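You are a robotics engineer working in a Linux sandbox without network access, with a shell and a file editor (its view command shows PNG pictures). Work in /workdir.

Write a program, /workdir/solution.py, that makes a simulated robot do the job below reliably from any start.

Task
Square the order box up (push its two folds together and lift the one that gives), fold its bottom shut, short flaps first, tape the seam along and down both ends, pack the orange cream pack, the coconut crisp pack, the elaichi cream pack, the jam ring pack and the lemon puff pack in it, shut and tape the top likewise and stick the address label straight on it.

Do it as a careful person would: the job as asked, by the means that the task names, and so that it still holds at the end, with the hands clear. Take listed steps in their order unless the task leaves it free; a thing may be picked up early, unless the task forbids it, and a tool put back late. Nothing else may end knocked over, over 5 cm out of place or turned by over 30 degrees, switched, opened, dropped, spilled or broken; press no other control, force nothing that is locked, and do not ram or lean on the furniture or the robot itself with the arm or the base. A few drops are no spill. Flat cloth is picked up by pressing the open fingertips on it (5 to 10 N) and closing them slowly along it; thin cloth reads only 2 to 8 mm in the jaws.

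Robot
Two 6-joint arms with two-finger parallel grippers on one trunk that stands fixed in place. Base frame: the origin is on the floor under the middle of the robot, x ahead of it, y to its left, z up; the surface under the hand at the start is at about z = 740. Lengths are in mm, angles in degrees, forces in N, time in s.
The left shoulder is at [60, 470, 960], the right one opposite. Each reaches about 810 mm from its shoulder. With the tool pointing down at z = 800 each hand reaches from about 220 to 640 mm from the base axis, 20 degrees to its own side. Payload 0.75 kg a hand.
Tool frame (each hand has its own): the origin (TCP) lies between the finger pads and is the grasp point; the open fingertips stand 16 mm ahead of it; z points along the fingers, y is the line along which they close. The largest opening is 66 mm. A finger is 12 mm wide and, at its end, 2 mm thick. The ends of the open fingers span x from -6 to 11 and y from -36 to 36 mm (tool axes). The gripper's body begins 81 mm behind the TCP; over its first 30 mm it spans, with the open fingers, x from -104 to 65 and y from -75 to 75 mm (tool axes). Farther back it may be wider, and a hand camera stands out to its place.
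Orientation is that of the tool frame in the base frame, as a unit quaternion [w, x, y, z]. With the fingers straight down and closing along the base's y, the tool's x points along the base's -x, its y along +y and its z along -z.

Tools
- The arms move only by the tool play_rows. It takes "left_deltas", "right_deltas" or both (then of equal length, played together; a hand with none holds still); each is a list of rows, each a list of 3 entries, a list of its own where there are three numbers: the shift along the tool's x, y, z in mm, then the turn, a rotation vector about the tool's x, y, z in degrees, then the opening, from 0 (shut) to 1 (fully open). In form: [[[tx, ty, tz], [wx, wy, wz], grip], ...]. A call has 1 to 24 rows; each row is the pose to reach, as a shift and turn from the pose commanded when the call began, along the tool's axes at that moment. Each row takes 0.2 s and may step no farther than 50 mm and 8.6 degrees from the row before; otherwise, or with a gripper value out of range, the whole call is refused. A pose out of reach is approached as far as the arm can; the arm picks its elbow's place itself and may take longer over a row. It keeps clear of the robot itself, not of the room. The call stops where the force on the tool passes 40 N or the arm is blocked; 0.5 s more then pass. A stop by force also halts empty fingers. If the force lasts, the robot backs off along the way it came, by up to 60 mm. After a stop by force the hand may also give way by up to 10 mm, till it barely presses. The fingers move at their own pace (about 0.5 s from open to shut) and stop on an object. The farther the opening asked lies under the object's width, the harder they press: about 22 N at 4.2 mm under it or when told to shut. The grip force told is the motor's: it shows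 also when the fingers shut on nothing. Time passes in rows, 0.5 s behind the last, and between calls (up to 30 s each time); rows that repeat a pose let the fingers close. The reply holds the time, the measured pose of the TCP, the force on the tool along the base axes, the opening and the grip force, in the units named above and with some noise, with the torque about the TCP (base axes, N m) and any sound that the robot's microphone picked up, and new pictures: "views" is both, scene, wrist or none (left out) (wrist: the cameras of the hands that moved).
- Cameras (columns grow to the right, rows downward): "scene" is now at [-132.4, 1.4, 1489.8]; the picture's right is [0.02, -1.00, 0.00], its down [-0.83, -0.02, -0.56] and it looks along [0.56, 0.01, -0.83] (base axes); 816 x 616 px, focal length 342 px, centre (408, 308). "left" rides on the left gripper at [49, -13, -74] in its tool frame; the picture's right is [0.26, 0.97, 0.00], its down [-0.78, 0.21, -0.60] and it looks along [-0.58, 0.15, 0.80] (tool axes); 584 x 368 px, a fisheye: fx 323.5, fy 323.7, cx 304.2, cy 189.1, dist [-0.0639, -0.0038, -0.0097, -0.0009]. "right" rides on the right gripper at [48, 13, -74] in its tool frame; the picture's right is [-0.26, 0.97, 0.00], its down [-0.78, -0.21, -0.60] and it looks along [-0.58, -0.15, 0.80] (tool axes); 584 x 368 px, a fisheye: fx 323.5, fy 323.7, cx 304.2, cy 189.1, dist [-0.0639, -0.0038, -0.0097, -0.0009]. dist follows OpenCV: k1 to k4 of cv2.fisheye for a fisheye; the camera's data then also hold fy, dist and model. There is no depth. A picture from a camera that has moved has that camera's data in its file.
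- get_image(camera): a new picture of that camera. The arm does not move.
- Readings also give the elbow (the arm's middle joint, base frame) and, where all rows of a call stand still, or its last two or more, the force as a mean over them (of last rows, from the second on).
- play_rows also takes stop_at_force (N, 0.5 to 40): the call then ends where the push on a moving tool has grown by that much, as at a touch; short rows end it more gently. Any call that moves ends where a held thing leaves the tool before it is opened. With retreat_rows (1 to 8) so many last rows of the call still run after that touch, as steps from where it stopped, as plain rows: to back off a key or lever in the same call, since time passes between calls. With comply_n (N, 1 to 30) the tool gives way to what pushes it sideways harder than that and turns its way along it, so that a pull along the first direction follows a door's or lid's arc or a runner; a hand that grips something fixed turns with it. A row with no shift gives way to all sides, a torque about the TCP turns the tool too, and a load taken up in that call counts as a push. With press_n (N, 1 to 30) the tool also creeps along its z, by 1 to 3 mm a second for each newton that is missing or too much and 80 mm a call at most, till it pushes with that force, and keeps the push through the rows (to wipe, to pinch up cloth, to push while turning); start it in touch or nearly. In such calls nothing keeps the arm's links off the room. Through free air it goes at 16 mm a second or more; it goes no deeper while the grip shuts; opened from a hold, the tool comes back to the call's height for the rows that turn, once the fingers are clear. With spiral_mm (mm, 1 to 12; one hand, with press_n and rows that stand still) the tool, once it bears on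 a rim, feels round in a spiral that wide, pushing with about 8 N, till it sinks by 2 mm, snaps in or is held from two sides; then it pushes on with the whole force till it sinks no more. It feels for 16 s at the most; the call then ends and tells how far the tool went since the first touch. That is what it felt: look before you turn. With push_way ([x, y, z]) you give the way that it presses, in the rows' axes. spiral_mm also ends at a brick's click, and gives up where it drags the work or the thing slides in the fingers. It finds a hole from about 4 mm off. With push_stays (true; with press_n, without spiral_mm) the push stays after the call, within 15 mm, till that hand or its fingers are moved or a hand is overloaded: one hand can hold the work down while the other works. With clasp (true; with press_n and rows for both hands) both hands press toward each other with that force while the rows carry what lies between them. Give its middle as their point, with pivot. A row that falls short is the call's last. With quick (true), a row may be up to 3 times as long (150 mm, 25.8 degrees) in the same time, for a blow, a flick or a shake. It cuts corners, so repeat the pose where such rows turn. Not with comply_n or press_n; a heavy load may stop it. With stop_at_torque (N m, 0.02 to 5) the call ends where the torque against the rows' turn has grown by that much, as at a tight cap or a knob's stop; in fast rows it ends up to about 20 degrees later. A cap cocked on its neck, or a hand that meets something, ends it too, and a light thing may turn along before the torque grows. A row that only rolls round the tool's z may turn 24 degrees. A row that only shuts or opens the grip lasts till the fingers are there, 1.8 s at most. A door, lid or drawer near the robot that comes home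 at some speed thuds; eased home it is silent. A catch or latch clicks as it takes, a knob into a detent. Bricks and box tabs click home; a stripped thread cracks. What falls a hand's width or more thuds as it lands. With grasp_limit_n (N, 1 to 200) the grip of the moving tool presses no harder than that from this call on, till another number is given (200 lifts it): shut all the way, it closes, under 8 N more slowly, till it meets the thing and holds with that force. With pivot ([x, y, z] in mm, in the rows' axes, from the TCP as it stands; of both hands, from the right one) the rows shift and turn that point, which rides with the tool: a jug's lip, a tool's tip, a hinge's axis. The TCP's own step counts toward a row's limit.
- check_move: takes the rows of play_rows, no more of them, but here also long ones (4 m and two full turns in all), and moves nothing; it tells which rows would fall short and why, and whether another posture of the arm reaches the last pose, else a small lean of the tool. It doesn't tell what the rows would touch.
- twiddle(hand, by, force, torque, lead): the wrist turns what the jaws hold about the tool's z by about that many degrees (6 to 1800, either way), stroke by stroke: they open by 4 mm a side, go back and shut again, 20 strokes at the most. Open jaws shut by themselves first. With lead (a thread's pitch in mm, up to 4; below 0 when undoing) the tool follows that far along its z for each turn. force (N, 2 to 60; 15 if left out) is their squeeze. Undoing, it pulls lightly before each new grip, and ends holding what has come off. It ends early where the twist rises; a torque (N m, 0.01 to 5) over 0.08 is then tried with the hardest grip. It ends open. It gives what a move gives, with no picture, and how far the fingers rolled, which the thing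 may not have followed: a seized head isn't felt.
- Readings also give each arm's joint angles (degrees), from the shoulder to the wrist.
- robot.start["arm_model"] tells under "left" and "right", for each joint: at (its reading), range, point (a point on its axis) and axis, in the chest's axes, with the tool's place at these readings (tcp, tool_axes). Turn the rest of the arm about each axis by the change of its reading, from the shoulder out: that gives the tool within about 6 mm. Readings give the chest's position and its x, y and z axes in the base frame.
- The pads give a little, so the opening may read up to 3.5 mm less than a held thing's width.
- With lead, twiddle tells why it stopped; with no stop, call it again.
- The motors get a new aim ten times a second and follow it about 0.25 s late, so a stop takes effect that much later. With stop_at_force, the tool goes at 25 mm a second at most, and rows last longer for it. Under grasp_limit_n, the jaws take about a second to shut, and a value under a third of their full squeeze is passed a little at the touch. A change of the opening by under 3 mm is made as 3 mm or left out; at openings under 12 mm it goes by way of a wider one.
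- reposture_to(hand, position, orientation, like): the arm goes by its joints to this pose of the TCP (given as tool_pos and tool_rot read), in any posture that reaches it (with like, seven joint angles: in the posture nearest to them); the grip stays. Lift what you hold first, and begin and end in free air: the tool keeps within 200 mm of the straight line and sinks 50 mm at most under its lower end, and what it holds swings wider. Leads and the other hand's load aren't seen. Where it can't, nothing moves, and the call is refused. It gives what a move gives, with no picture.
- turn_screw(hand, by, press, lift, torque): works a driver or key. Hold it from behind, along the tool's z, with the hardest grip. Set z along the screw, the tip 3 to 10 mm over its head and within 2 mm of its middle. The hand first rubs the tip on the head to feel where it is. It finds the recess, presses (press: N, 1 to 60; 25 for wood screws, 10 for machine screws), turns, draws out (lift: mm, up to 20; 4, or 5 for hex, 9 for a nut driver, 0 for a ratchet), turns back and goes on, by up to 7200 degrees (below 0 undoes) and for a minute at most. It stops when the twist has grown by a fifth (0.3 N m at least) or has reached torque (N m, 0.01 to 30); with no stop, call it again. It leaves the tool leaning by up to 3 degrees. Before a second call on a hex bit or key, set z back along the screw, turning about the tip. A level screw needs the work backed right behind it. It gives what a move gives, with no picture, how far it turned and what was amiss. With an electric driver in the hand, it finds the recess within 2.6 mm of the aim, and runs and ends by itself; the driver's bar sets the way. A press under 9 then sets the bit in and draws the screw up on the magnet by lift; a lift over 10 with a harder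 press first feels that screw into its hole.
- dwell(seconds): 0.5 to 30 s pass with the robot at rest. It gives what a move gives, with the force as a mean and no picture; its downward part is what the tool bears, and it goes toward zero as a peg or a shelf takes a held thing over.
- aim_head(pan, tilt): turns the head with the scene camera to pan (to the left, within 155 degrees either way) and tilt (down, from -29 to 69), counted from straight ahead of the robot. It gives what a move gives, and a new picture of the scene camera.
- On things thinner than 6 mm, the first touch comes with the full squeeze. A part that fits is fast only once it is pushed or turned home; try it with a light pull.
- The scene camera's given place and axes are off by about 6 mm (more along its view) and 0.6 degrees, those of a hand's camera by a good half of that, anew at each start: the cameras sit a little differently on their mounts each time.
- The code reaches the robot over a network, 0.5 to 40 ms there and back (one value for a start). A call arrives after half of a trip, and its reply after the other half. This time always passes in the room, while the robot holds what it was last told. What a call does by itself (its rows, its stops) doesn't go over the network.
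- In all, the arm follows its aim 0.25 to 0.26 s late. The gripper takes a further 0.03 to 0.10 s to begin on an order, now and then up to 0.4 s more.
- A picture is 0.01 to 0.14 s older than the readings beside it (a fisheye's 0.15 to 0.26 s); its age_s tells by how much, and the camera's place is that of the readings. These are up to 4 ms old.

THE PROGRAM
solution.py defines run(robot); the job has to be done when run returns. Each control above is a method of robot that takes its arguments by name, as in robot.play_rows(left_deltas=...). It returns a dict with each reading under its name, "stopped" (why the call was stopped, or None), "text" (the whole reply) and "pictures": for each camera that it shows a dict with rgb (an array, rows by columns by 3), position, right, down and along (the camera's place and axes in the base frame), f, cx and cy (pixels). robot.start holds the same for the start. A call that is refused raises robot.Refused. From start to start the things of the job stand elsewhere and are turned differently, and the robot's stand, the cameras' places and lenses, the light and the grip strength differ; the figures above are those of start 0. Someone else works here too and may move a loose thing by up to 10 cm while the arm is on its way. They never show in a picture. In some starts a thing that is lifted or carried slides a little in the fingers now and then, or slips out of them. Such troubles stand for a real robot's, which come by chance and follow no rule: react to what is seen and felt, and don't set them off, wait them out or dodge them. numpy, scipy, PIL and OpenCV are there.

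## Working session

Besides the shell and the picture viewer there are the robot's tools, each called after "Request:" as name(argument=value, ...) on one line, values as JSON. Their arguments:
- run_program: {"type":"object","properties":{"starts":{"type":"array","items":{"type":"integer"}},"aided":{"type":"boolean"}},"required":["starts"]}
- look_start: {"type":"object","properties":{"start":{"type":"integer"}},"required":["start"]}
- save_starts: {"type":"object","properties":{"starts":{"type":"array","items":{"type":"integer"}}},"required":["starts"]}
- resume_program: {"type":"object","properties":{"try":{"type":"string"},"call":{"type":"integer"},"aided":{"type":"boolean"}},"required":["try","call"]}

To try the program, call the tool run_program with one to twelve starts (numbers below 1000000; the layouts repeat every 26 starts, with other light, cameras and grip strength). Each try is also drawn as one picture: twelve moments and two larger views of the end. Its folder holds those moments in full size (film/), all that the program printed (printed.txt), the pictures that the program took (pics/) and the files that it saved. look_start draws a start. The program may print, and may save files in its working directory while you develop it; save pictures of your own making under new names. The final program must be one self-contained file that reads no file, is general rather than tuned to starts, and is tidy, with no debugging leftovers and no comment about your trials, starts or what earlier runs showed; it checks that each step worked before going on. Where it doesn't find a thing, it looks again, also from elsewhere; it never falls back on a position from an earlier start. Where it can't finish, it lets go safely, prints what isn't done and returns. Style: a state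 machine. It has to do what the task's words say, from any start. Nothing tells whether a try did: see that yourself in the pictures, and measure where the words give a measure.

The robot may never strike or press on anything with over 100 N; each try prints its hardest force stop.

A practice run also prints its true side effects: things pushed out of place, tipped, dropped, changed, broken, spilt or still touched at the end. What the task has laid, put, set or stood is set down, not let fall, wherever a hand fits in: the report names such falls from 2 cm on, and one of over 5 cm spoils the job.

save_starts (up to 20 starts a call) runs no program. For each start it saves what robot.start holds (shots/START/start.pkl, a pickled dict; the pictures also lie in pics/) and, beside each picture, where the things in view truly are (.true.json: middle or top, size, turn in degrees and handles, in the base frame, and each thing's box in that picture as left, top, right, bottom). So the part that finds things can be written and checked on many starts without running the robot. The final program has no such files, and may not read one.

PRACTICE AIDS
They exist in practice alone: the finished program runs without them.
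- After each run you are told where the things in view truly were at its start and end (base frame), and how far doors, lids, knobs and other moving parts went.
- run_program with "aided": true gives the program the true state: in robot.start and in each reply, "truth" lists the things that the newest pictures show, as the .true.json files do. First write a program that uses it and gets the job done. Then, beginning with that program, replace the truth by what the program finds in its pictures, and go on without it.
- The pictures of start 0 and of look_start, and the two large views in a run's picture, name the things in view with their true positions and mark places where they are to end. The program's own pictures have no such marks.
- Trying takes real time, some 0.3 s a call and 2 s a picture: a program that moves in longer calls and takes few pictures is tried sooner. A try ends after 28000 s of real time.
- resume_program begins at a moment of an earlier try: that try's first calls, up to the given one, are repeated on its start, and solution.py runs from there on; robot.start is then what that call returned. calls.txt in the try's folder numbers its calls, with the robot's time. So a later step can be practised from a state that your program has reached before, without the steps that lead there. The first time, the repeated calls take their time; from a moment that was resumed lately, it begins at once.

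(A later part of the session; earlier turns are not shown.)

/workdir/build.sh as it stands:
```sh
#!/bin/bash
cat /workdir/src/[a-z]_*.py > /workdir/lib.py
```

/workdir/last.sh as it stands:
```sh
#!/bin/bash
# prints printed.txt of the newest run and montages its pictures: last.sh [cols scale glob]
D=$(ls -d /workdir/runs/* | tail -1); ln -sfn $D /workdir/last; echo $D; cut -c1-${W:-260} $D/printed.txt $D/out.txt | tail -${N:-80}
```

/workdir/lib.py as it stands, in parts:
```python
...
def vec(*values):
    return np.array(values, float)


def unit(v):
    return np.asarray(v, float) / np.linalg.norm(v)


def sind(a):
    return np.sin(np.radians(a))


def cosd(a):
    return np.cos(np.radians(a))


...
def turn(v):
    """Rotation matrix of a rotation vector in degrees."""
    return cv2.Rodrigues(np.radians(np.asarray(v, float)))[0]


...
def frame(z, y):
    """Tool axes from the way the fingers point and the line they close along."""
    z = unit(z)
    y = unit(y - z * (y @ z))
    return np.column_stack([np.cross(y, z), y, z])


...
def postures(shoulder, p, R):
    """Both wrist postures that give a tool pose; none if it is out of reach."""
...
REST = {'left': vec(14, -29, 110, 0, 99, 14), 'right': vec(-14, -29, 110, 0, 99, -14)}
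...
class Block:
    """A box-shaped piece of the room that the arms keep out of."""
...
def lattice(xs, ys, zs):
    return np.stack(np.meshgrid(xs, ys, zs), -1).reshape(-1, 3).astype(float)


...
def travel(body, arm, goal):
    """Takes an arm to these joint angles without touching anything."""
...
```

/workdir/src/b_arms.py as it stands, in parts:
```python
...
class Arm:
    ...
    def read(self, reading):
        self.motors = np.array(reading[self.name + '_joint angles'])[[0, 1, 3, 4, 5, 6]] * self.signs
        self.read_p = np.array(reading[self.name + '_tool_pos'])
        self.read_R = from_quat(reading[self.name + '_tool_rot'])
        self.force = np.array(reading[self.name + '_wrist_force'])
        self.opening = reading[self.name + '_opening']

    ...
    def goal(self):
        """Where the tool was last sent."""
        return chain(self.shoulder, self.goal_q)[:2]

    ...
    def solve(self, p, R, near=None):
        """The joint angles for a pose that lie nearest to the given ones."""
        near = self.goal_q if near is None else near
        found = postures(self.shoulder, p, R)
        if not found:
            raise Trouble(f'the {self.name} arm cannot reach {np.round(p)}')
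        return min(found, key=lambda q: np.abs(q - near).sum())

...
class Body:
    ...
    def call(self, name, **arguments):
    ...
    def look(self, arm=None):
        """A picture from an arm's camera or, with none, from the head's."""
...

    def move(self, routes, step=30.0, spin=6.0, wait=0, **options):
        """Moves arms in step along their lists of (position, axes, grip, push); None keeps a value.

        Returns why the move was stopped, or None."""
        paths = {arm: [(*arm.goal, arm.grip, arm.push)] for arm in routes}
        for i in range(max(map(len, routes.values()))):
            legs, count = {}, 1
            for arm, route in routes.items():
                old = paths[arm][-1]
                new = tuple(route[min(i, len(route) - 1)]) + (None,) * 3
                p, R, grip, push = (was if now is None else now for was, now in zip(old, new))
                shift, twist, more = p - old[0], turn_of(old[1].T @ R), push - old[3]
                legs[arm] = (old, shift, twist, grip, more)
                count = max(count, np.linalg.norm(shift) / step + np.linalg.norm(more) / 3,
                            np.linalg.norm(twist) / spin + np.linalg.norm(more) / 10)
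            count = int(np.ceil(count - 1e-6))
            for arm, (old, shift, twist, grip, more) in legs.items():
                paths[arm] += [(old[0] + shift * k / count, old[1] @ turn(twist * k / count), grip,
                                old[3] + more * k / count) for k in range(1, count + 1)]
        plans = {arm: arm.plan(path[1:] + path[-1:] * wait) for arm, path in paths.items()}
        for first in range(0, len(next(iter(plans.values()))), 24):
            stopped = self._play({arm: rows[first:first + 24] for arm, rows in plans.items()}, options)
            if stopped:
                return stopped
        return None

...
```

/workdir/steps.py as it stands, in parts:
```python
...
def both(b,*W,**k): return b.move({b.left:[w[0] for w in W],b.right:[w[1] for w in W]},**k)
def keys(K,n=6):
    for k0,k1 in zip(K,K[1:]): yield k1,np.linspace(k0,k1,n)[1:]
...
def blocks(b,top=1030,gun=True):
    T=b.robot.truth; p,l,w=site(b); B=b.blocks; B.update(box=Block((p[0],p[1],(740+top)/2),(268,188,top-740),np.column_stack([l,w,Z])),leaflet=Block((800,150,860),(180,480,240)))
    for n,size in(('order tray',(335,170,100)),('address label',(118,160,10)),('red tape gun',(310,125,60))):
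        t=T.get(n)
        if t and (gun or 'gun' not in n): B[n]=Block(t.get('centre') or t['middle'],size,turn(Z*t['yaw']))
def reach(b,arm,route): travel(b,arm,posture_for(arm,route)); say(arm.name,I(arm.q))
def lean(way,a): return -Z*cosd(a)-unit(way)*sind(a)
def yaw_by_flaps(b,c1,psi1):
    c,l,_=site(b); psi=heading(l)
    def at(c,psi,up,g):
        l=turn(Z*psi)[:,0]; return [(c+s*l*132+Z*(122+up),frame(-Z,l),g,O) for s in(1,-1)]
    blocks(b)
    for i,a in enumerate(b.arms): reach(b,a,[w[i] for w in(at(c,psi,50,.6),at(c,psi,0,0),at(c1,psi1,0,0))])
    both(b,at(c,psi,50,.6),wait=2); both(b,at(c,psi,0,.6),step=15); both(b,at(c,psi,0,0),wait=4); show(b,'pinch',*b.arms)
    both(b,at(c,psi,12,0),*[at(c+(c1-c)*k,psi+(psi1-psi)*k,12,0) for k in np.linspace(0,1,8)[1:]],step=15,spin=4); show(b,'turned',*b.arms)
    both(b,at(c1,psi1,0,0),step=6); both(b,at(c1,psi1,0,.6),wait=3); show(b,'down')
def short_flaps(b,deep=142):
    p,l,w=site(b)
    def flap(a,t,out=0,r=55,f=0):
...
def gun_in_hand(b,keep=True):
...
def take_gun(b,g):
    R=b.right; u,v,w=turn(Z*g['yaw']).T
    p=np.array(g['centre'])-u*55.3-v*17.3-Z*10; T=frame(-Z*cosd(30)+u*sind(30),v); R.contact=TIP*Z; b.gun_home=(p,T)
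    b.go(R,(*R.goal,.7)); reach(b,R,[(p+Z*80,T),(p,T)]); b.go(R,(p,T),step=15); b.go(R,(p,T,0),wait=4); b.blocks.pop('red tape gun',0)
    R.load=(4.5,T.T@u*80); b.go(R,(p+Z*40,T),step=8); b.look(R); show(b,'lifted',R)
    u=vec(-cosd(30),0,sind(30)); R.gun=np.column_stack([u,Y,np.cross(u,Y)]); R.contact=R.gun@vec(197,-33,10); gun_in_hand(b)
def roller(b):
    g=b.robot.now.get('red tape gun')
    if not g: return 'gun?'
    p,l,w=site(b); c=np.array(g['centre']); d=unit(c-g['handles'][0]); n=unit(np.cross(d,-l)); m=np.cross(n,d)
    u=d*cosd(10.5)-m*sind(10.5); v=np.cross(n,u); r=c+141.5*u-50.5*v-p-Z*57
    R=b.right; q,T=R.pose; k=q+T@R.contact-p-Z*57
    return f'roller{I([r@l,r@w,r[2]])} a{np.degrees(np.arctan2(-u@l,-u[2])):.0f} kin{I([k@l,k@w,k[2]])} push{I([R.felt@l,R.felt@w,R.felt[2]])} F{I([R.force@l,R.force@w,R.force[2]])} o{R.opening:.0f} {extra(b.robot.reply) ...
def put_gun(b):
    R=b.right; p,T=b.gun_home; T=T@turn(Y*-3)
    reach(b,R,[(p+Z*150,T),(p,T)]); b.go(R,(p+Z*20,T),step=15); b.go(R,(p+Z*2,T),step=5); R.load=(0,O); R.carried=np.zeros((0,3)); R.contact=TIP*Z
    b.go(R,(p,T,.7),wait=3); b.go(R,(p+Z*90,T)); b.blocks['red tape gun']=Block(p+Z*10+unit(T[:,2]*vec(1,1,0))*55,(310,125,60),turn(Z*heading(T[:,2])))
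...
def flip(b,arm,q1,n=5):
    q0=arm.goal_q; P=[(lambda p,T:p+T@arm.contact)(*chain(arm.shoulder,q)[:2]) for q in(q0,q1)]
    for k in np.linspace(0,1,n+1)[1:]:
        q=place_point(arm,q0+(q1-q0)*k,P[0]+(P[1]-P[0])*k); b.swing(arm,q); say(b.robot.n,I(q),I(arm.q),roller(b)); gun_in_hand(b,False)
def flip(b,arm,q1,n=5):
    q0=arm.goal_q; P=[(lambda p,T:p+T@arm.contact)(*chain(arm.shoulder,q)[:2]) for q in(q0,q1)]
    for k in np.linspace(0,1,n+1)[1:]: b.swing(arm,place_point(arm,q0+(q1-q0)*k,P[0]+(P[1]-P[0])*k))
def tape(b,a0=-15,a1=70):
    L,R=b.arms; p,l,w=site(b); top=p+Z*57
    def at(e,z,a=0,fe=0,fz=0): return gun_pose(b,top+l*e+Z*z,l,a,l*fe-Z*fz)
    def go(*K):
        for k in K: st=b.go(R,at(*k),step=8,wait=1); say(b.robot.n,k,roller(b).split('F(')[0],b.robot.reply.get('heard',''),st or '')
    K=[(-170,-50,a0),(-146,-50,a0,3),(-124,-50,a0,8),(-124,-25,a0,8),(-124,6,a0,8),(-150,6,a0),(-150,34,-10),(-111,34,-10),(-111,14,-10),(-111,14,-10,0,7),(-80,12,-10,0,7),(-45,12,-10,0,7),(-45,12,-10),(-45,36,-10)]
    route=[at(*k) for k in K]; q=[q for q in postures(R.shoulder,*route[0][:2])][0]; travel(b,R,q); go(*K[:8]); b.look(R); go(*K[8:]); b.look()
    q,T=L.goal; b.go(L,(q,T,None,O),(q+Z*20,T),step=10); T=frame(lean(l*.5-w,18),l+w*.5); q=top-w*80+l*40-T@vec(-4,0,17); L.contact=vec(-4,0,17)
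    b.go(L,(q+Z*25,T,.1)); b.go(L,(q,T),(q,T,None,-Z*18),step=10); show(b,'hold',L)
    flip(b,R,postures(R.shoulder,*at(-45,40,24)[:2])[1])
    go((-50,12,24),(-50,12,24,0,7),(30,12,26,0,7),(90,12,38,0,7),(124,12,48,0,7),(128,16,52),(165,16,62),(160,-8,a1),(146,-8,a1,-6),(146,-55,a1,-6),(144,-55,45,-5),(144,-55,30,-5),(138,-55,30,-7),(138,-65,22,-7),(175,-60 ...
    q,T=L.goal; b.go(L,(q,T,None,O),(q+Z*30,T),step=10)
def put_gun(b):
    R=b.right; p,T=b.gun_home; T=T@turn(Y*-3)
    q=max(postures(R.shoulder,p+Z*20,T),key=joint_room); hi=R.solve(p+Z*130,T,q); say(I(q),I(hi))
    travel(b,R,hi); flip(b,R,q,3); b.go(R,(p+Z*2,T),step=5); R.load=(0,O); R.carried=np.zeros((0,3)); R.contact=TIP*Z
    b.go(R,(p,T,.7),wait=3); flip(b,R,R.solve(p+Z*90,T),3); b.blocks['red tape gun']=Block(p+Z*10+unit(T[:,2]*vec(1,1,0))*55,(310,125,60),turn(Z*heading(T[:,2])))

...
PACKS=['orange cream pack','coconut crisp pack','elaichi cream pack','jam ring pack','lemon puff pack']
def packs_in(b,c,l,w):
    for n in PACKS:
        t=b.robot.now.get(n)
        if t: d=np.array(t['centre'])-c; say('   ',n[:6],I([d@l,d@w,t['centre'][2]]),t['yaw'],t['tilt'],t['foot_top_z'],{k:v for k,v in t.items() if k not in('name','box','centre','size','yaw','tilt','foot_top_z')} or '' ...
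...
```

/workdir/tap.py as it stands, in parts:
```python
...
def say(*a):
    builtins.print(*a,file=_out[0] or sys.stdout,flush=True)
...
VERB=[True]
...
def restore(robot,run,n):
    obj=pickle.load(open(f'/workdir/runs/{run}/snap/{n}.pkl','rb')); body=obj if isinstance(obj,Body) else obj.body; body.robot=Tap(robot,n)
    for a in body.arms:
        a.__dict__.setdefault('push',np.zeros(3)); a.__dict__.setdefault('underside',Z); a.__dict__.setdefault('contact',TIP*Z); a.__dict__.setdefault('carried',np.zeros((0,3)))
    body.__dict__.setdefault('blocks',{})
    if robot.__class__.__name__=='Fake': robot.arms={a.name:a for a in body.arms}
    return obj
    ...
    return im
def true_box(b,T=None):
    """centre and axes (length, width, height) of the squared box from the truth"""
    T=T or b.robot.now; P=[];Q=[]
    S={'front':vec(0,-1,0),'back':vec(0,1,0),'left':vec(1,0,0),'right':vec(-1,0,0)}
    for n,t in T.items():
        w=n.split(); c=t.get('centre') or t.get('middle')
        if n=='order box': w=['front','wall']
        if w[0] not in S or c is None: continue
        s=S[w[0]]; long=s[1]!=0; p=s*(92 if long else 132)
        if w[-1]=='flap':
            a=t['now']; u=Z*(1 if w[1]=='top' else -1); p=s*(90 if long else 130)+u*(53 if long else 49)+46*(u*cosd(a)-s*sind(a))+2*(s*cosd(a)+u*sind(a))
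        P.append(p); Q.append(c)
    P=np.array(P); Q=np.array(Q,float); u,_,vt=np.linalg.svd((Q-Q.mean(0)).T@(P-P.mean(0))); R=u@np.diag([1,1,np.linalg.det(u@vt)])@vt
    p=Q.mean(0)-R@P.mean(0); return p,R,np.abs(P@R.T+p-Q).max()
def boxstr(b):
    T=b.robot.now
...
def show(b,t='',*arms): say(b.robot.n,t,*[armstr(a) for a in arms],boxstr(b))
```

View /workdir/tmp/m.png

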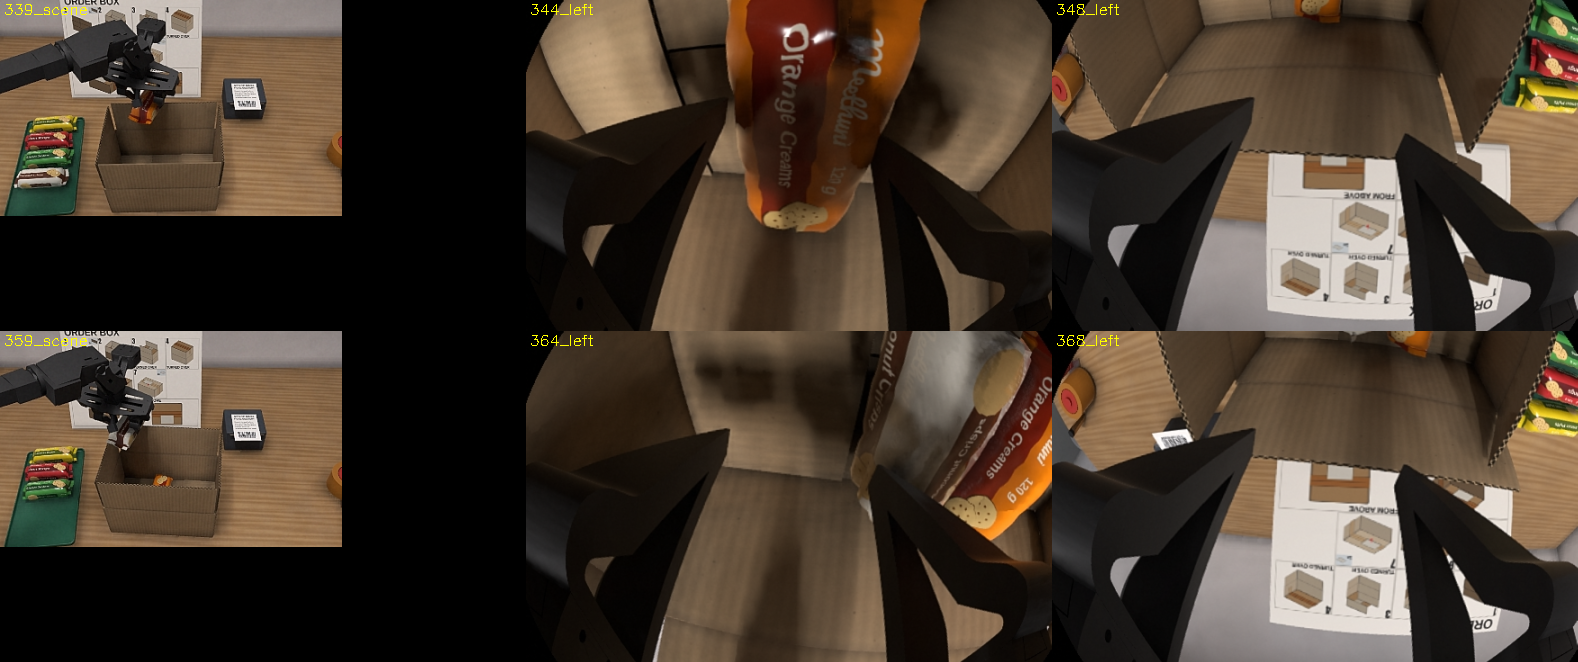

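```bash
cd /workdir && cat >> steps.py <<'E'
def site(b):
    p,B,e=true_box(b); l=unit(B[:,0]*vec(1,1,0)); l=l if l@vec(-1,1,0)>0 else -l
    if e>5: say('SITE BAD',e)
    return p,l,np.cross(Z,l)
def pack_one(b,name,c,l,w,e0,e1,floor,t=20):
    L=b.left; k=b.robot.truth[name]; u=turn(Z*k['yaw'])[:,0]; u=u if u[1]>0 else -u; p=np.array(k['centre'])+Z*11; L.contact=vec(2,0,13)
    def at(p,u,g=None): T=frame(lean(u,t),np.cross(u,Z)); return p-T@L.contact,T,g
    def inb(e,z,g=None): return at(vec(c[0],c[1],z)+l*e-w*10,w,g)
    hi=p*vec(1,1,0)+Z*995; z=floor+33
    route=[at(p+Z*90,u),at(p,u),at(hi,u),inb(e0,995),inb(e0,z),inb(e1,z)]
    b.go(L,(*L.goal,.87)); reach(b,L,route)
    b.go(L,at(p,u),step=15); b.go(L,at(p,u,.6),wait=3); L.load=(1.2,L.contact); b.go(L,at(p+Z*30,u),step=10); b.go(L,at(hi,u),inb(e0,995))
    b.go(L,inb(e0,z+50)); b.go(L,inb(e0,z+4),inb(e1,z+4),inb(e1,z),step=10); show(b,'in',L); L.load=(0,O)
    b.go(L,inb(e1,z,.8),wait=3); b.look(L); b.go(L,inb(e1,z+50),step=15); b.go(L,inb(e1*.5,995)); packs_in(b,*site(b))
E
cat > solution.py <<'E'
import sys; sys.path.insert(0,'/workdir')
from steps import *
import steps
@guard
def run(robot):
    b=restore(robot,'057_start1',324); L,R=b.arms; VERB[0]=False
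    c,l,w=vec(381,45,795),Y,-X; b.blocks['box']=Block((381,45,842),(188,268,205)); b.blocks['order tray'].half[2]=44
    b.robot.truth.update(b.robot.now)
    for i,(n,k) in enumerate(zip(PACKS,[(-50,-50,748),(12,-48,748),(14,14,744),(-49,-49,792),(12,12,788)])):
        pack_one(b,n,c,l,w,*k)
    travel(b,L,REST['left']); b.look(); packs_in(b,c,l,w); show(b,'end')
E
sed -i 's/^def packs_in(b,c,l,w):/def packs_in(b,c,l,w):\n    say("  ",*[n[:3]+I([(np.array(t["centre"])-c)@l,(np.array(t["centre"])-c)@w,t["centre"][2],t["yaw"],t["tilt"]]) for n,t in b.robot.now.items() if n in PACKS and t["centre"][1]<250]); return/' steps.py; python dry.py 057_start1 324 | tail -5
```

```text
DRY FAILED KeyError('order tray') [64, 7]
```

Request:
resume_program(try="057_start1", call=324, aided=true)

```text
start 1: the program ran to its end; ended at 553 s after 0 calls; force stops 0; side effects: none; picture: runs/059_start1/film.png
truly, at the start (base frame, mm): order box middle [421.0, 104.0, 742.0], turned -84.0 degrees; orange cream pack middle [313.0, 355.0, 766.0], turned -84.0 degrees; order box inside top [374.0, 99.0, 833.0], turned -84.0 degrees; coconut crisp pack middle [376.0, 367.0, 766.0], turned -87.0 degrees; elaichi cream pack middle [440.0, 367.0, 766.0], turned -83.0 degrees; jam ring pack middle [503.0, 379.0, 766.0], turned -86.0 degrees; lemon puff pack middle [568.0, 379.0, 766.0], turned -84.0 degrees; address label middle [637.0, -190.0, 815.0], turned -90.0 degrees; order box back bottom flap middle [340.0, -85.0, 752.0], turned to 0.0 degrees (shut 90.0, open 0.0); order box back wall middle [438.0, -75.0, 752.0], turned to 178.0 degrees (shut 90.0, open 0.0); order box front bottom flap middle [322.0, 94.0, 742.0], turned to 0.0 degrees (shut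 90.0, open 0.0); order box left bottom flap middle [322.0, 135.0, 749.0], turned to 0.0 degrees (shut 90.0, open 0.0); order box left wall middle [417.0, 144.0, 749.0], turned to 2.0 degrees (shut 90.0, open 0.0); order tray middle [440.0, 370.0, 746.0], turned -85.0 degrees; order box back top flap middle [537.0, -65.0, 752.0], turned to 0.0 degrees (shut 90.0, open 0.0); order box front top flap middle [519.0, 114.0, 742.0], turned to 0.0 degrees (shut 90.0, open 0.0)
truly, at the end (base frame, mm): order box middle [473.0, 44.0, 795.0], turned -89.0 degrees; orange cream pack middle [313.0, 355.0, 766.0], turned -84.0 degrees; coconut crisp pack middle [376.0, 367.0, 766.0], turned -87.0 degrees; elaichi cream pack middle [440.0, 367.0, 766.0], turned -83.0 degrees; jam ring pack middle [503.0, 379.0, 766.0], turned -86.0 degrees; lemon puff pack middle [568.0, 379.0, 766.0], turned -84.0 degrees; address label middle [637.0, -190.0, 815.0], turned -90.0 degrees; red tape gun middle [425.0, -465.0, 769.0], turned -15.0 degrees; order box left top flap middle [379.0, 178.0, 890.0], turned to -0.9 degrees (shut 90.0, open 0.0); order tray middle [440.0, 370.0, 746.0], turned -85.0 degrees
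truly, parts that move: order box back bottom flap turns from 90 (shut) to 0 (open) degrees: 0 at the start, 0 to 0 on the way, 0 at the end; order box back wall turns from 90 (shut) to 0 (open) degrees: 178 at the start, 178 to 178 on the way, 178 at the end; order box front bottom flap turns from 90 (shut) to 0 (open) degrees: 0 at the start, 0 to 0 on the way, 0 at the end; order box left bottom flap turns from 90 (shut) to 0 (open) degrees: 0 at the start, 0 to 0 on the way, 0 at the end; order box left wall turns from 90 (shut) to 0 (open) degrees: 2 at the start, 2 to 2 on the way, 2 at the end; order box back top flap turns from 90 (shut) to 0 (open) degrees: 0 at the start, 0 to 0 on the way, 0 at the end; order box front top flap turns from 90 (shut) to 0 (open) degrees: 0 at the start, 0 to 0 on the way, 0 at the end; order box left top flap turns from 90 (shut) to 0 (open) degrees: -0.9 at the start, -0.9 to -0.9 on the way, -0.9 at the end
```

```bash
cd /workdir && ./last.sh; ls last/p | grep png | tr '\n' ' '
```

```text
/workdir/runs/059_start1
FAILED KeyError('order tray') [64, 7]
324_scene.png 
```

```bash
cd /workdir && cat >> steps.py <<'E'
def top_flaps(b):
    p,l,w=site(b); L,R=b.arms
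    def short(s,a,t,out=0,r=58,f=0,g=.5,e=0):
        arm=L if s>0 else R; n=s*l*cosd(a)+Z*sind(a); T=frame(lean(s*l,t+(15*(a<60) if s>0 else 0)) if s>0 else lean(-l*min(1,a/90+.3)+w*max(0,1-a/90),t+10*max(0,1-a/90)),w*s); arm.contact=vec(8 if a<80 else 2,0,17)
        return (p+s*l*130+w*e+Z*49+r*(Z*cosd(a)-s*l*sind(a))+n*(4+out)-T@arm.contact,T,g,-n*f)
    def long(s,a,out=0,f=0,gap=12,roll=0):
        arm=L if s<0 else R; n=s*w*cosd(a)+Z*sind(a)
        if s<0: T=turn(l*roll)@turn(Z*-25)@frame(lean(l,35-a/4.5),w); arm.contact=vec(8-12*np.clip(a/60,0,1),-22,17)
        else: T=frame(lean(w-l*.6,45),l); arm.contact=min((vec(-4,0,17),vec(8,0,17)),key=lambda c:n@T@c)
        return (p+l*(45-s*gap)+s*w*90+Z*53+69*(Z*cosd(a)-s*w*sind(a))+n*(4+out)-T@arm.contact,T,.66 if s<0 else 0,-n*f)
    K=[(0,15,25,90,0),(0,15,15,66,0),(0,15,0,66,0),(45,15,0,62,3),(90,15,0,58,3)]; KL=[(90,15,0,58,3),(115,15,0,58,4),(142,15,0,58,5)]; KR=[(90,15,0,58,3,.5,0),(90,45,0,42,3,0,15)]
    blocks(b)
    for a,s,more in((L,1,KL),(R,-1,KR)): reach(b,a,[short(s,*k) for k in K+more])
    for k,ks in keys(K): both(b,*[(short(1,*k),short(-1,*k)) for k in ks],step=10); show(b,k,*b.arms)
    for k,ks in keys(KL): b.go(L,*[short(1,*k) for k in ks],step=10); show(b,k,L)
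    for k,ks in keys(KR): b.go(R,*[short(-1,*k) for k in ks],step=10); show(b,k,R)
    b.call('dwell',seconds=10); b.go(L,*[short(1,*k) for k in[(115,15,0,58,2),(90,15),(70,15),(45,15,0,80),(15,20,0,115)]],step=15); b.look(); show(b,'free')
    K=[(0,17,0,12,0),(0,0,0,12,0),(20,0,4,12,5),(50,0,5,20,20)]; K2=[K[-1],(70,0,6,28,20),(85,0,7,30,12),(90,0,7,30,0)]
    for a,s in((L,-1),(R,1)):
        if s>0:
            q,T=R.goal; b.go(R,(q,T,None,O),(q+Z*25-l*25,T),(q+Z*60-l*80,T),step=15); show(b,'let go')
        t=long(s,*K[0]); reach(b,a,[(t[0]+Z*40,t[1])]+[long(s,*k) for k in K+K2]); b.go(a,(*a.goal,t[2]),wait=2); b.go(a,t)
        for k,ks in keys(K): b.go(a,*[long(s,*k) for k in ks],step=10); show(b,k,a)
        b.look()
    for k,ks in keys(K2): both(b,*[(long(-1,*k),long(1,*k)) for k in ks],step=10); show(b,k,*b.arms)
    b.look(); b.call('dwell',seconds=10); show(b,'held')
    q,T=L.goal; L.contact=TIP*Z; b.go(L,(q,T,None,-Z*15)); show(b,'press',L)
    q,T=R.goal; b.go(R,(q,T,None,O),(q+Z*30-l*10+w*10,T),(q+Z*70-l*40+w*40,T)); show(b,'alone',L)
    blocks(b,945); travel(b,R,REST['right']); b.look(); show(b,'end',L)
E
cat > solution.py <<'E'
import sys; sys.path.insert(0,'/workdir')
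from steps import *
import steps
@guard
def run(robot):
    b=restore(robot,'057_start1',324); L,R=b.arms; VERB[0]=False; b.look()
    c,l,w=vec(381,45,795),Y,-X; b.blocks['box']=Block((381,45,842),(188,268,205)); b.blocks['order tray']=Block((440,370,746),(335,170,88))
    for i,(n,k) in enumerate(zip(PACKS,[(-50,-50,748),(12,-48,748),(14,14,744),(-49,-49,792),(12,12,788)])):
        pack_one(b,n,c,l,w,*k)
    travel(b,L,REST['left']); b.look(); packs_in(b,c,l,w); show(b,'packed')
    c1=vec(390,-80,795.5); yaw_by_flaps(b,c1,135); both(b,[(a.goal[0]+Z*60,a.goal[1]) for a in b.arms]); b.look(); packs_in(b,*site(b))
    if robot.__class__.__name__=='Fake': steps.site=lambda b:(c1,unit((-1,1,0)),unit((-1,-1,0)))
    top_flaps(b); packs_in(b,*site(b))
E
python dry.py 057_start1 324 | tail -5;  cat tmp/dry/out.txt | grep -E '^(left|right)'
```

```text
DRY FAILED Trouble('play_rows was refused: step 50 mm 2.2 deg') [64, 11, 3]
left (-10 -6 138 -27 46 92)
left (-6 4 125 -26 51 98)
left (-5 14 112 -25 53 93)
left (-3 24 95 -23 61 95)
left (-2 36 75 -22 68 90)
left (-29 27 78 0 74 -10)
right (55 49 40 0 91 74)
```

```bash
cd /workdir && sed -i 's/def move(self, routes, step=30.0, spin=6.0/def move(self, routes, step=24.0, spin=6.0/' src/b_arms.py && ./build.sh && sed -i "s/^    c,l,w=vec(381,45,795),Y,-X;/    c,l,w=vec(381,45,795),Y,-X\n    if robot.__class__.__name__=='Fake': steps.site=lambda b:(c,l,w)\n    pass;/" solution.py && python dry.py 057_start1 324 | tail -5;  cat tmp/dry/out.txt | grep -E '^(left|right)' | tail -6
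```

```text
DRY FAILED Trouble('the left arm finds no free way') [64, 15, 225, 14]
left (-6 4 125 -26 51 98)
left (-5 14 112 -25 53 93)
left (-3 24 95 -23 61 95)
left (-2 36 75 -22 68 90)
left (-42 17 86 0 77 -43)
right (50 31 64 0 85 50)
```

```bash
cd /workdir && python - <<'E'
s=open('steps.py').read()
i=s.index('def top_flaps'); s=s[:i]+s[i:].replace('    blocks(b)\n','    blocks(b,945,False)\n').replace('blocks(b,945); travel','blocks(b,860,False); travel')
open('steps.py','w').write(s)
E
python dry.py 057_start1 324 | tail -5;  cat tmp/dry/out.txt | grep -E '^(left|right)' | tail -6
```

```text
dry ok, 307 s,  {'hands': (31, [64, 15, 237, 3], ['(330 -19 867)', '(367 -93 866)']), 'table': (31, [64, 11, 210], ''), 'stand': (57, [64, 15, 227], ''), 'pitch': (23, [64, 15, 235], ''), 'room': (5, [64, 15, 237, 3], '')}
left (-42 17 86 0 77 -43)
right (50 31 64 0 85 50)
left (-69 10 105 19 38 144)
right (25 21 87 18 53 64)
left (-46 19 89 -21 41 -144)
right (44 -9 132 52 28 -50)
```

Request:
resume_program(try="057_start1", call=324, aided=true)

```text
start 1: the program ran to its end; ended at 808 s after 159 calls; force stops 0; side effects: order box front top is still touched; picture: runs/060_start1/film.png
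truly, at the start (base frame, mm): order box middle [421.0, 104.0, 742.0], turned -84.0 degrees; orange cream pack middle [313.0, 355.0, 766.0], turned -84.0 degrees; order box inside top [374.0, 99.0, 833.0], turned -84.0 degrees; coconut crisp pack middle [376.0, 367.0, 766.0], turned -87.0 degrees; elaichi cream pack middle [440.0, 367.0, 766.0], turned -83.0 degrees; jam ring pack middle [503.0, 379.0, 766.0], turned -86.0 degrees; lemon puff pack middle [568.0, 379.0, 766.0], turned -84.0 degrees; address label middle [637.0, -190.0, 815.0], turned -90.0 degrees; order box back bottom flap middle [340.0, -85.0, 752.0], turned to 0.0 degrees (shut 90.0, open 0.0); order box back wall middle [438.0, -75.0, 752.0], turned to 178.0 degrees (shut 90.0, open 0.0); order box front bottom flap middle [322.0, 94.0, 742.0], turned to 0.0 degrees (shut 90.0, open 0.0); order box left bottom flap middle [322.0, 135.0, 749.0], turned to 0.0 degrees (shut 90.0, open 0.0); order box left wall middle [417.0, 144.0, 749.0], turned to 2.0 degrees (shut 90.0, open 0.0); order tray middle [440.0, 370.0, 746.0], turned -85.0 degrees; order box back top flap middle [537.0, -65.0, 752.0], turned to 0.0 degrees (shut 90.0, open 0.0); order box front top flap middle [519.0, 114.0, 742.0], turned to 0.0 degrees (shut 90.0, open 0.0)
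truly, at the end (base frame, mm): order box middle [413.0, -82.0, 795.0], turned -43.0 degrees; orange cream pack middle [435.0, -207.0, 769.0], turned 46.0 degrees; coconut crisp pack middle [393.0, -170.0, 769.0], turned 47.0 degrees; elaichi cream pack middle [345.0, -127.0, 765.0], turned 47.0 degrees; jam ring pack middle [396.0, -172.0, 813.0], turned 49.0 degrees; lemon puff pack middle [347.0, -128.0, 809.0], turned 47.0 degrees; address label middle [637.0, -190.0, 815.0], turned -90.0 degrees; order box front top flap middle [413.0, -83.0, 894.0], turned to 0.3 degrees (shut 90.0, open 0.0); order box left top flap middle [284.0, -89.0, 845.0], turned to 88.3 degrees (shut 90.0, open 0.0); order box left wall middle [252.0, -57.0, 795.0], turned to 92.0 degrees (shut 90.0, open 0.0); order box left bottom flap middle [284.0, -89.0, 745.0], turned to 89.7 degrees (shut 90.0, open 0.0); order box front bottom flap middle [382.0, -116.0, 742.0], turned to 90.0 degrees (shut 90.0, open 0.0); order box back top flap middle [288.0, -206.0, 893.0], turned to 9.7 degrees (shut 90.0, open 0.0); order box right top flap middle [415.0, -208.0, 863.0], turned to 65.1 degrees (shut 90.0, open 0.0); order box back bottom flap middle [314.0, -179.0, 742.0], turned to 90.0 degrees (shut 90.0, open 0.0); order box back wall middle [283.0, -212.0, 795.0], turned to 88.0 degrees (shut 90.0, open 0.0)
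truly, parts that move: order box back bottom flap turns from 90 (shut) to 0 (open) degrees: 0 at the start, 0 to 90 on the way, 90 at the end; order box back wall turns from 90 (shut) to 0 (open) degrees: 178 at the start, 88 to 178 on the way, 88 at the end; order box front bottom flap turns from 90 (shut) to 0 (open) degrees: 0 at the start, 0 to 90 on the way, 90 at the end; order box left bottom flap turns from 90 (shut) to 0 (open) degrees: 0 at the start, 0 to 89.8 on the way, 89.7 at the end; order box left wall turns from 90 (shut) to 0 (open) degrees: 2 at the start, 2 to 92 on the way, 92 at the end; order box back top flap turns from 90 (shut) to 0 (open) degrees: 0 at the start, 0 to 29.6 on the way, 9.7 at the end; order box front top flap turns from 90 (shut) to 0 (open) degrees: 0 at the start, -2.3 to 6.1 on the way, 0.3 at the end; order box left top flap turns from 90 (shut) to 0 (open) degrees: -0.9 at the start, -0.9 to 145.1 on the way, 88.3 at the end
```

```bash
cd /workdir && W=230 ./last.sh; ls last/p | grep png | tr '\n' ' '
```

```text
/workdir/runs/060_start1
left (-10 -7 138 -27 47 92)
335 in L(389 -4 793) lag(0 1 -1) push(0 0 1) F(0 -1 2) o46 box(381 45 796) l90/0 w/0 h/90 e3 bbf=90 fbf=90 lbf=90 rbf=90 rw=92
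   ora(-48 -9 769 1 0)
left (-6 4 125 -26 51 97)
350 in L(390 -3 795) lag(2 0 1) push(-1 1 1) F(-1 2 1) o46 box(381 45 796) l90/0 w/0 h/90 e3 bbf=90 fbf=90 lbf=90 rbf=90 rw=92
   ora(-104 -10 769 1 0) coc(-47 -10 769 1 0)
left (-5 13 112 -25 53 93)
365 in L(388 60 789) lag(0 1 -1) push(0 0 1) F(0 -1 0) o46 box(381 45 796) l90/-0 w/-0 h/90 e3 bbf=90 fbf=90 lbf=90 lw=92 rbf=90
   ora(-104 -10 769 1 0) coc(-47 -10 769 1 0) ela(16 -9 766 1 0)
left (-3 24 95 -23 61 94)
381 in L(388 -3 837) lag(-1 1 -1) push(0 0 1) F(0 -2 1) o46 box(382 45 796) l90/-0 w/-0 h/90 e3 bbf=90 fbf=90 rbf=90 rw=92
   ora(-104 -10 769 1 0) coc(-47 -9 769 1 0) ela(16 -9 765 1 0) jam(-47 -7 813 2 0)
left (-2 35 76 -21 68 89)
396 in L(388 58 833) lag(0 1 -1) push(0 0 0) F(1 -1 0) o46 box(380 45 796) l90/-0 w/-0 h/90 e3 bbf=90 fbf=90 lbf=90 lw=92 rbf=90
   ora(-104 -11 769 1 0) coc(-47 -10 769 1 0) ela(16 -9 765 1 0) jam(-47 -8 813 2 0) lem(14 -9 809 1 0)
   ora(-104 -11 769 1 0) coc(-47 -10 769 1 0) ela(16 -9 765 1 0) jam(-47 -8 813 2 0) lem(14 -9 809 1 0)
405 packed box(432 113 749) l70/48 w/-30 h/26 e1 
left (-29 27 79 0 75 -10)
right (55 49 40 0 91 74)
414 pinch L(475 238 870) lag(-1 0 -1) push(1 0 2) F(0 0 2) o0 R(387 -11 870) lag(-1 0 -1) push(0 0 1) F(0 1 1) o0 box(381 45 795) l90/-0 w/-0 h/90 e3 fbf=90 lw=92 rbf=90 rw=92
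415 turned L(296 15 930) lag(-1 1 0) push(1 -1 0) F(-2 6 -2) o0 R(481 -169 932) lag(-2 4 2) push(1 -1 -2) F(0 0 -2) o0 box(363 -103 795) l127/-0 w/0 h/90 e3 lbf=90 ltf=4 lw=92 rbf=90 rtf=-3 rw=92
417 down box(377 -118 795) l126/-0 w/0 h/90 e2 lbf=90 ltf=8 lw=92 rbf=90 rtf=-8 rw=92
   ora(-104 -11 769 36 0) coc(-47 -10 769 36 0) ela(16 -9 765 36 0) jam(-51 -8 813 37 0) lem(15 -9 809 36 0)
left (-67 13 101 11 37 159)
right (22 10 103 17 47 67)
434 (0, 15, 15, 66, 0) L(279 14 922) lag(-1 0 1) push(0 0 0) F(-1 2 1) o33 R(465 -252 925) lag(0 -1 0) push(0 0 0) F(1 0 2) o33 box(377 -118 795) l126/-0 w/0 h/90 e2 lbf=90 lw=92 rbf=90 rw=92
435 (0, 15, 0, 66, 0) L(288 2 922) lag(-1 0 1) push(1 -1 -1) F(-1 3 -1) o33 R(458 -241 925) lag(1 -2 0) push(-1 0 1) F(4 1 0) o33 box(377 -118 795) l126/-0 w/0 h/90 e2 lbf=90 lw=92 rbf=90 rw=92
436 (45, 15, 0, 62, 3) L(313 -35 903) lag(-3 -1 1) push(3 -2 -3) F(-4 4 5) o33 R(441 -211 905) lag(7 -9 1) push(-3 5 -3) F(1 -5 2) o33 box(377 -118 795) l126/-0 w/0 h/90 e3 lbf=90 ltf=39 lw=92 rbf=90 rtf=37 rw=92
437 (90, 15, 0, 58, 3) L(328 -57 865) lag(-2 -2 1) push(0 1 -3) F(0 -2 6) o33 R(430 -190 865) lag(7 -8 1) push(-1 3 -4) F(-2 -4 4) o33 box(377 -118 795) l126/-0 w/0 h/90 e3 lbf=90 ltf=83 lw=92 rbf=90 rtf=86 rw=92
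438 (115, 15, 0, 58, 4) L(326 -52 837) lag(-2 0 -2) push(-1 2 -2) F(1 -2 5) o33 box(377 -118 795) l126/0 w/0 h/90 e3 lbf=90 ltf=115 lw=92 rbf=90 rtf=87 rw=92
439 (142, 15, 0, 58, 5) L(318 -38 816) lag(-1 2 -1) push(-1 0 -4) F(4 -6 1) o33 box(377 -118 795) l126/0 w/0 h/90 e3 lbf=90 ltf=145 lw=92 rbf=90 rtf=87 rw=92
440 (90, 45, 0, 42, 3, 0, 15) R(423 -205 860) lag(-2 5 2) push(-1 -3 -3) F(-2 1 5) o0 box(376 -118 795) l126/0 w/0 h/90 e3 bbf=90 lbf=90 ltf=145 lw=92 rbf=90 rtf=89 rw=92
444 free box(377 -118 795) l126/-0 w/0 h/90 e4 bbf=90 ltf=88 rbf=90 rtf=89 rw=92
left (-47 27 77 -24 48 -137)
454 (0, 0, 0, 12, 0) L(395 -5 926) lag(0 1 0) push(0 0 1) F(3 -3 0) o44 box(377 -118 795) l126/-0 w/0 h/90 e4 bbf=90 ltf=88 rbf=90 rtf=90 rw=92
455 (20, 0, 4, 12, 5) L(369 -26 927) lag(-8 -3 -1) push(0 -3 -1) F(-1 6 0) o44 box(363 -131 795) l134/-0 w/0 h/90 e3 bbf=90 ftf=6 ltf=88 rbf=90 rtf=90 rw=92
456 (50, 0, 5, 20, 20) L(355 -38 918) lag(1 0 1) push(-3 -2 -4) F(2 2 4) o44 box(348 -147 795) l136/-0 w/-0 h/89 e4 fbf=90 ftf=4 ltf=88 rbf=90 rtf=90 rw=92
459 let go box(347 -147 795) l137/0 w/-0 h/90 e3 ftf=5 lbf=90 ltf=88 lw=92 rbf=90 rtf=85 rw=92
right (49 -17 139 40 20 -28)
467 (0, 0, 0, 12, 0) R(276 -153 942) lag(2 7 16) push(3 1 -14) F(-2 -1 13) o0 box(347 -147 795) l136/0 w/-0 h/90 e3 btf=13 fbf=90 ftf=5 lbf=90 ltf=88 lw=92 rtf=84
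468 (20, 0, 4, 12, 5) R(293 -141 932) lag(-1 5 8) push(5 3 -8) F(-3 -1 9) o0 box(346 -148 795) l136/0 w/0 h/89 e3 bbf=90 btf=8 ftf=5 lbf=90 ltf=88 lw=92 rtf=84
469 (50, 0, 5, 20, 20) R(323 -119 919) lag(-7 10 6) push(2 -7 -6) F(-2 0 4) o0 box(347 -147 795) l136/0 w/-0 h/90 e3 btf=30 fbf=90 ftf=5 lbf=90 ltf=88 lw=92 rtf=84
472 (70, 0, 6, 28, 20) L(353 -39 911) lag(14 3 13) push(-2 -6 -14) F(1 4 15) o45 R(344 -124 896) lag(-2 4 3) push(1 -2 -6) F(-2 2 9) o0 box(347 -147 795) l136/0 w/-0 h/90 e3 btf=18 fbf=90 ftf=5 lbf=90 ltf=88 lw=92 rtf=84
473 (85, 0, 7, 30, 12) L(352 -33 875) lag(20 13 -4) push(-4 -4 -5) F(1 6 5) o44 R(350 -116 895) lag(-1 10 19) push(8 5 -26) F(-6 0 28) o0 box(347 -148 795) l136/0 w/-0 h/90 e4 btf=24 fbf=90 ftf=-2 lbf=90 ltf=88 lw=92 rtf=79
474 L(350 -34 869) lag(0 0 0) push(0 0 0) F(0 -1 0) o43 | R(350 -115 895) lag(0 0 0) push(0 0 0) F(-3 -4 7) o0 stopped in row 4 (left hand): the held thing left the tool; the commanded pose is now the  {'stopped in row 4 (left han
474 (90, 0, 7, 30, 0) L(350 -34 869) lag(0 0 0) push(0 0 0) F(0 -1 0) o43 R(350 -115 895) lag(0 0 0) push(0 0 0) F(-3 -4 7) o0 box(347 -148 795) l136/0 w/-0 h/90 e4 btf=25 fbf=90 lbf=90 ltf=88 lw=92 rtf=80
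477 held box(348 -147 795) l136/0 w/-0 h/90 e4 btf=25 fbf=90 lbf=90 ltf=88 lw=92 rtf=80
478 press L(351 -33 869) lag(1 1 0) push(0 0 -14) F(1 0 12) o43 box(348 -147 795) l136/0 w/-0 h/90 e4 btf=25 fbf=90 lbf=90 ltf=88 lw=92 rtf=80
479 alone L(351 -33 869) lag(1 1 0) push(0 0 -14) F(0 0 12) o43 box(348 -147 795) l136/0 w/-0 h/90 e4 btf=10 fbf=90 lbf=90 ltf=88 lw=92 rtf=65
483 end L(351 -33 869) lag(1 1 0) push(0 0 -14) F(1 0 13) o43 box(347 -147 795) l136/0 w/0 h/90 e4 bbf=90 btf=10 fbf=90 lbf=90 ltf=88 lw=92 rtf=65
   ora(-104 -18 769 46 0) coc(-48 -15 769 47 0) ela(16 -13 765 47 0) jam(-52 -16 813 49 0) lem(14 -14 809 47 0)
324_scene.png 326_scene.png 338_left.png 353_left.png 368_left.png 384_left.png 399_left.png 405_scene.png 420_scene.png 444_scene.png 458_scene.png 471_scene.png 476_scene.png 483_scene.png 
```

```bash
cd /workdir && grep -n "snap" runs/054_start1/out.txt | cut -c1-200; python - <<'E'
s=open('tap.py').read()
s=s.replace("""        P.append(p); Q.append(c)
""","""        P.append(p); Q.append(c)
        if n=='order box' and len([m for m in T if 'wall' in m or 'flap' in m])<4 and abs(c[2]-795)<20 and t['tilt']<5:
            u=turn(Z*t['yaw'])[:,0]*FRONT[0]; P+=[p+X*100,p-X*100,p+Z*50]; Q+=[np.array(c)+u*100,np.array(c)-u*100,np.array(c)+Z*50]
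""").replace("def true_box(","FRONT=[1]\ndef true_box(")
open('tap.py','w').write(s)
s=open('steps.py').read()
i=s.index('def top_flaps'); h,t=s[:i],s[i:]
t=t.replace("""T=frame(lean(s*l,t+(15*(a<60) if s>0 else 0)) if s>0 else lean(-l*min(1,a/90+.3)+w*max(0,1-a/90),t+10*max(0,1-a/90)),w*s); arm.contact=vec(8 if a<80 else 2,0,17)""",
"""T=frame(lean(l,t+15*np.clip(1-a/60,0,1)),w) if s>0 else frame(lean(-l,30*(1-a/90)),l); arm.contact=vec(8 if a<80 else 2,0,17) if s>0 else vec(2,2,17); g=g*(s>0)""")
t=t.replace("KR=[(90,15,0,58,3,.5,0),(90,45,0,42,3,0,15)]","KR=[(90,15,0,58,3,0,0),(90,15,0,25,6,0,12),(94,15,0,25,16,0,12)]")
t=t.replace("def long(s,a,out=0,f=0,gap=12,roll=0):","def long(s,a,out=0,f=0,gap=12,roll=0,mid=45):").replace("l*(45-s*gap)","l*(mid-s*gap)").replace("+69*(","+71*(")
t=t.replace("K=[(0,17,0,12,0),(0,0,0,12,0),(20,0,4,12,5),(50,0,5,20,20)]; K2=[K[-1],(70,0,6,28,20),(85,0,7,30,12),(90,0,7,30,0)]","K=[(0,17,0,12,0,0),(0,0,0,12,0,0),(20,0,4,12,5,0),(50,0,5,20,20,10)]; K2=[K[-1],(70,0,6,28,20,30),(85,0,7,30,12,45),(90,0,7,30,0,45)]")
t=t.replace("b.go(R,(q,T,None,O),(q+Z*25-l*25,T),(q+Z*60-l*80,T),step=15)","b.go(R,(q,T,None,O),(q+Z*25,T),(q+Z*110-l*50,T),step=15)")
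h=h.replace("(144,-55,45,-5),(144,-55,30,-5),(138,-55,30,-7),(138,-65,22,-7),(175,-60,30),(220,-50,45),(240,0,45),(200,50,45))","(175,-55,60),(220,-50,50),(245,-10,45),(230,50,45))")
open('steps.py','w').write(h+t)
E
cat > solution.py <<'E'
import sys; sys.path.insert(0,'/workdir')
from steps import *
import steps
@guard
def run(robot):
    b=restore(robot,'060_start1',405); L,R=b.arms; VERB[0]=False; fake=robot.__class__.__name__=='Fake'
    real=steps.site; steps.site=lambda b:(vec(381,45,795.5),Y,-X)
    c1=vec(390,-80,795.5); yaw_by_flaps(b,c1,135,(3.5,4.5)); both(b,[(a.goal[0]+Z*60,a.goal[1]) for a in b.arms]); b.look(); 
    steps.site=(lambda b:(c1,unit((-1,1,0)),unit((-1,-1,0)))) if fake else real
    show(b,'moved'); top_flaps(b); packs_in(b,*steps.site(b))
    take_gun(b,dict(centre=[425,-465,769],yaw=-15)); R.underside=-np.cross(R.gun[:,0],Y); b.look()
    tape(b); travel(b,L,REST['left']); put_gun(b); travel(b,R,REST['right']); b.look(); show(b,'taped')
E
python - <<'E'
s=open('/workdir/steps.py').read()
s=s.replace("def yaw_by_flaps(b,c1,psi1):","def yaw_by_flaps(b,c1,psi1,loads=(1,1)):").replace("    both(b,at(c,psi,12,0),*[at(c+","    for a,f in zip(b.arms,loads): a.load=(f,O)\n    both(b,at(c,psi,12,0),*[at(c+").replace("    both(b,at(c1,psi1,0,0),step=6); both(b,at(c1,psi1,0,.6),wait=3)","    both(b,at(c1,psi1,0,0),step=6)\n    for a in b.arms: a.load=(0,O)\n    both(b,at(c1,psi1,0,0),wait=1); both(b,at(c1,psi1,0,.6),wait=3)")
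open('/workdir/steps.py','w').write(s)
E
python dry.py 060_start1 405 | tail -5;  cat tmp/dry/out.txt | grep -E '^(left|right)' | tail -12; grep -n underside runs/05[1-5]*/solution.py | head -3
```

```text
31:222 (220, -50, 45) roller(239 20 -65) a38 kin(222 1 -53) push(-1 2 1)  snap 
DRY FAILED Trouble('the right arm has no posture for [ 367. -467.  839.]') [67, 11, 87, 14]
left (-42 17 85 0 77 -43)
right (50 31 64 0 85 50)
left (-69 10 105 19 38 144)
right (21 48 43 28 102 -21)
left (-46 28 75 -19 46 -147)
right (35 -9 131 55 35 -59)
runs/053_start1/solution.py:6:    p,l,w=site(b); R.underside=-R.gun[:,2]; b.look(R)
runs/054_start1/solution.py:7:    p,l,w=site(b); R.underside=-R.gun[:,2]
runs/054_start1/solution.py:10:    P,T=b.gun_home; b.gun_home=(P+vec(0,-130,0),T); put_gun(b); R.underside=Z
```

```bash
cd /workdir && cat >> steps.py <<'E'
def take_gun(b,g):
    R=b.right; u,v,w=turn(Z*g['yaw']).T
    p=np.array(g['centre'])-u*55.3-v*17.3-Z*10; T=frame(-Z*cosd(30)+u*sind(30),v); R.contact=TIP*Z; b.gun_home=(p,T)
    b.go(R,(*R.goal,.7)); q=max(postures(R.shoulder,p,T),key=joint_room); travel(b,R,R.solve(p+Z*90,T,q)); flip(b,R,q,3); b.go(R,(p,T,0),wait=4); b.blocks.pop('red tape gun',0)
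    R.load=(4.5,T.T@u*80); flip(b,R,R.solve(p+Z*60,T),2); b.look(R); show(b,'lifted',R)
    u=vec(-cosd(30),0,sind(30)); R.gun=np.column_stack([u,Y,np.cross(u,Y)]); R.contact=R.gun@vec(197,-33,10)
    if b.robot.__class__.__name__=='Fake': c=R.gun@vec(55,17,10); R.carried=c+np.vstack([lattice((-153,-100,-40),(-30,-5),(-20,20)),lattice((-20,34,90),(-48,8,62),(-29,29)),lattice((125,153),(-62,-22),(-29,29))])@R.gun.T
    else: gun_in_hand(b)
E
sed -i 's/R.underside=-np.cross(R.gun\[:,0\],Y)/R.underside=-R.gun[:,2]/' solution.py
python - <<'E'
s=open('/workdir/steps.py').read()
s=s.replace("""def roller(b):
    g=b.robot.now.get('red tape gun')
    if not g:""","""def roller(b):
    g=b.robot.now.get('red tape gun')
    if not g or b.robot.__class__.__name__=='Fake':""")
open('/workdir/steps.py','w').write(s)
E
python dry.py 060_start1 405 | tail -5;  cat tmp/dry/out.txt | grep -E '^(left|right|\()' | tail -3
```

```text
DRY FAILED Trouble('the right arm finds no free way') [67, 12, 127]
right (21 48 43 28 102 -21)
left (-46 28 75 -19 46 -147)
right (35 -9 131 55 35 -59)
```

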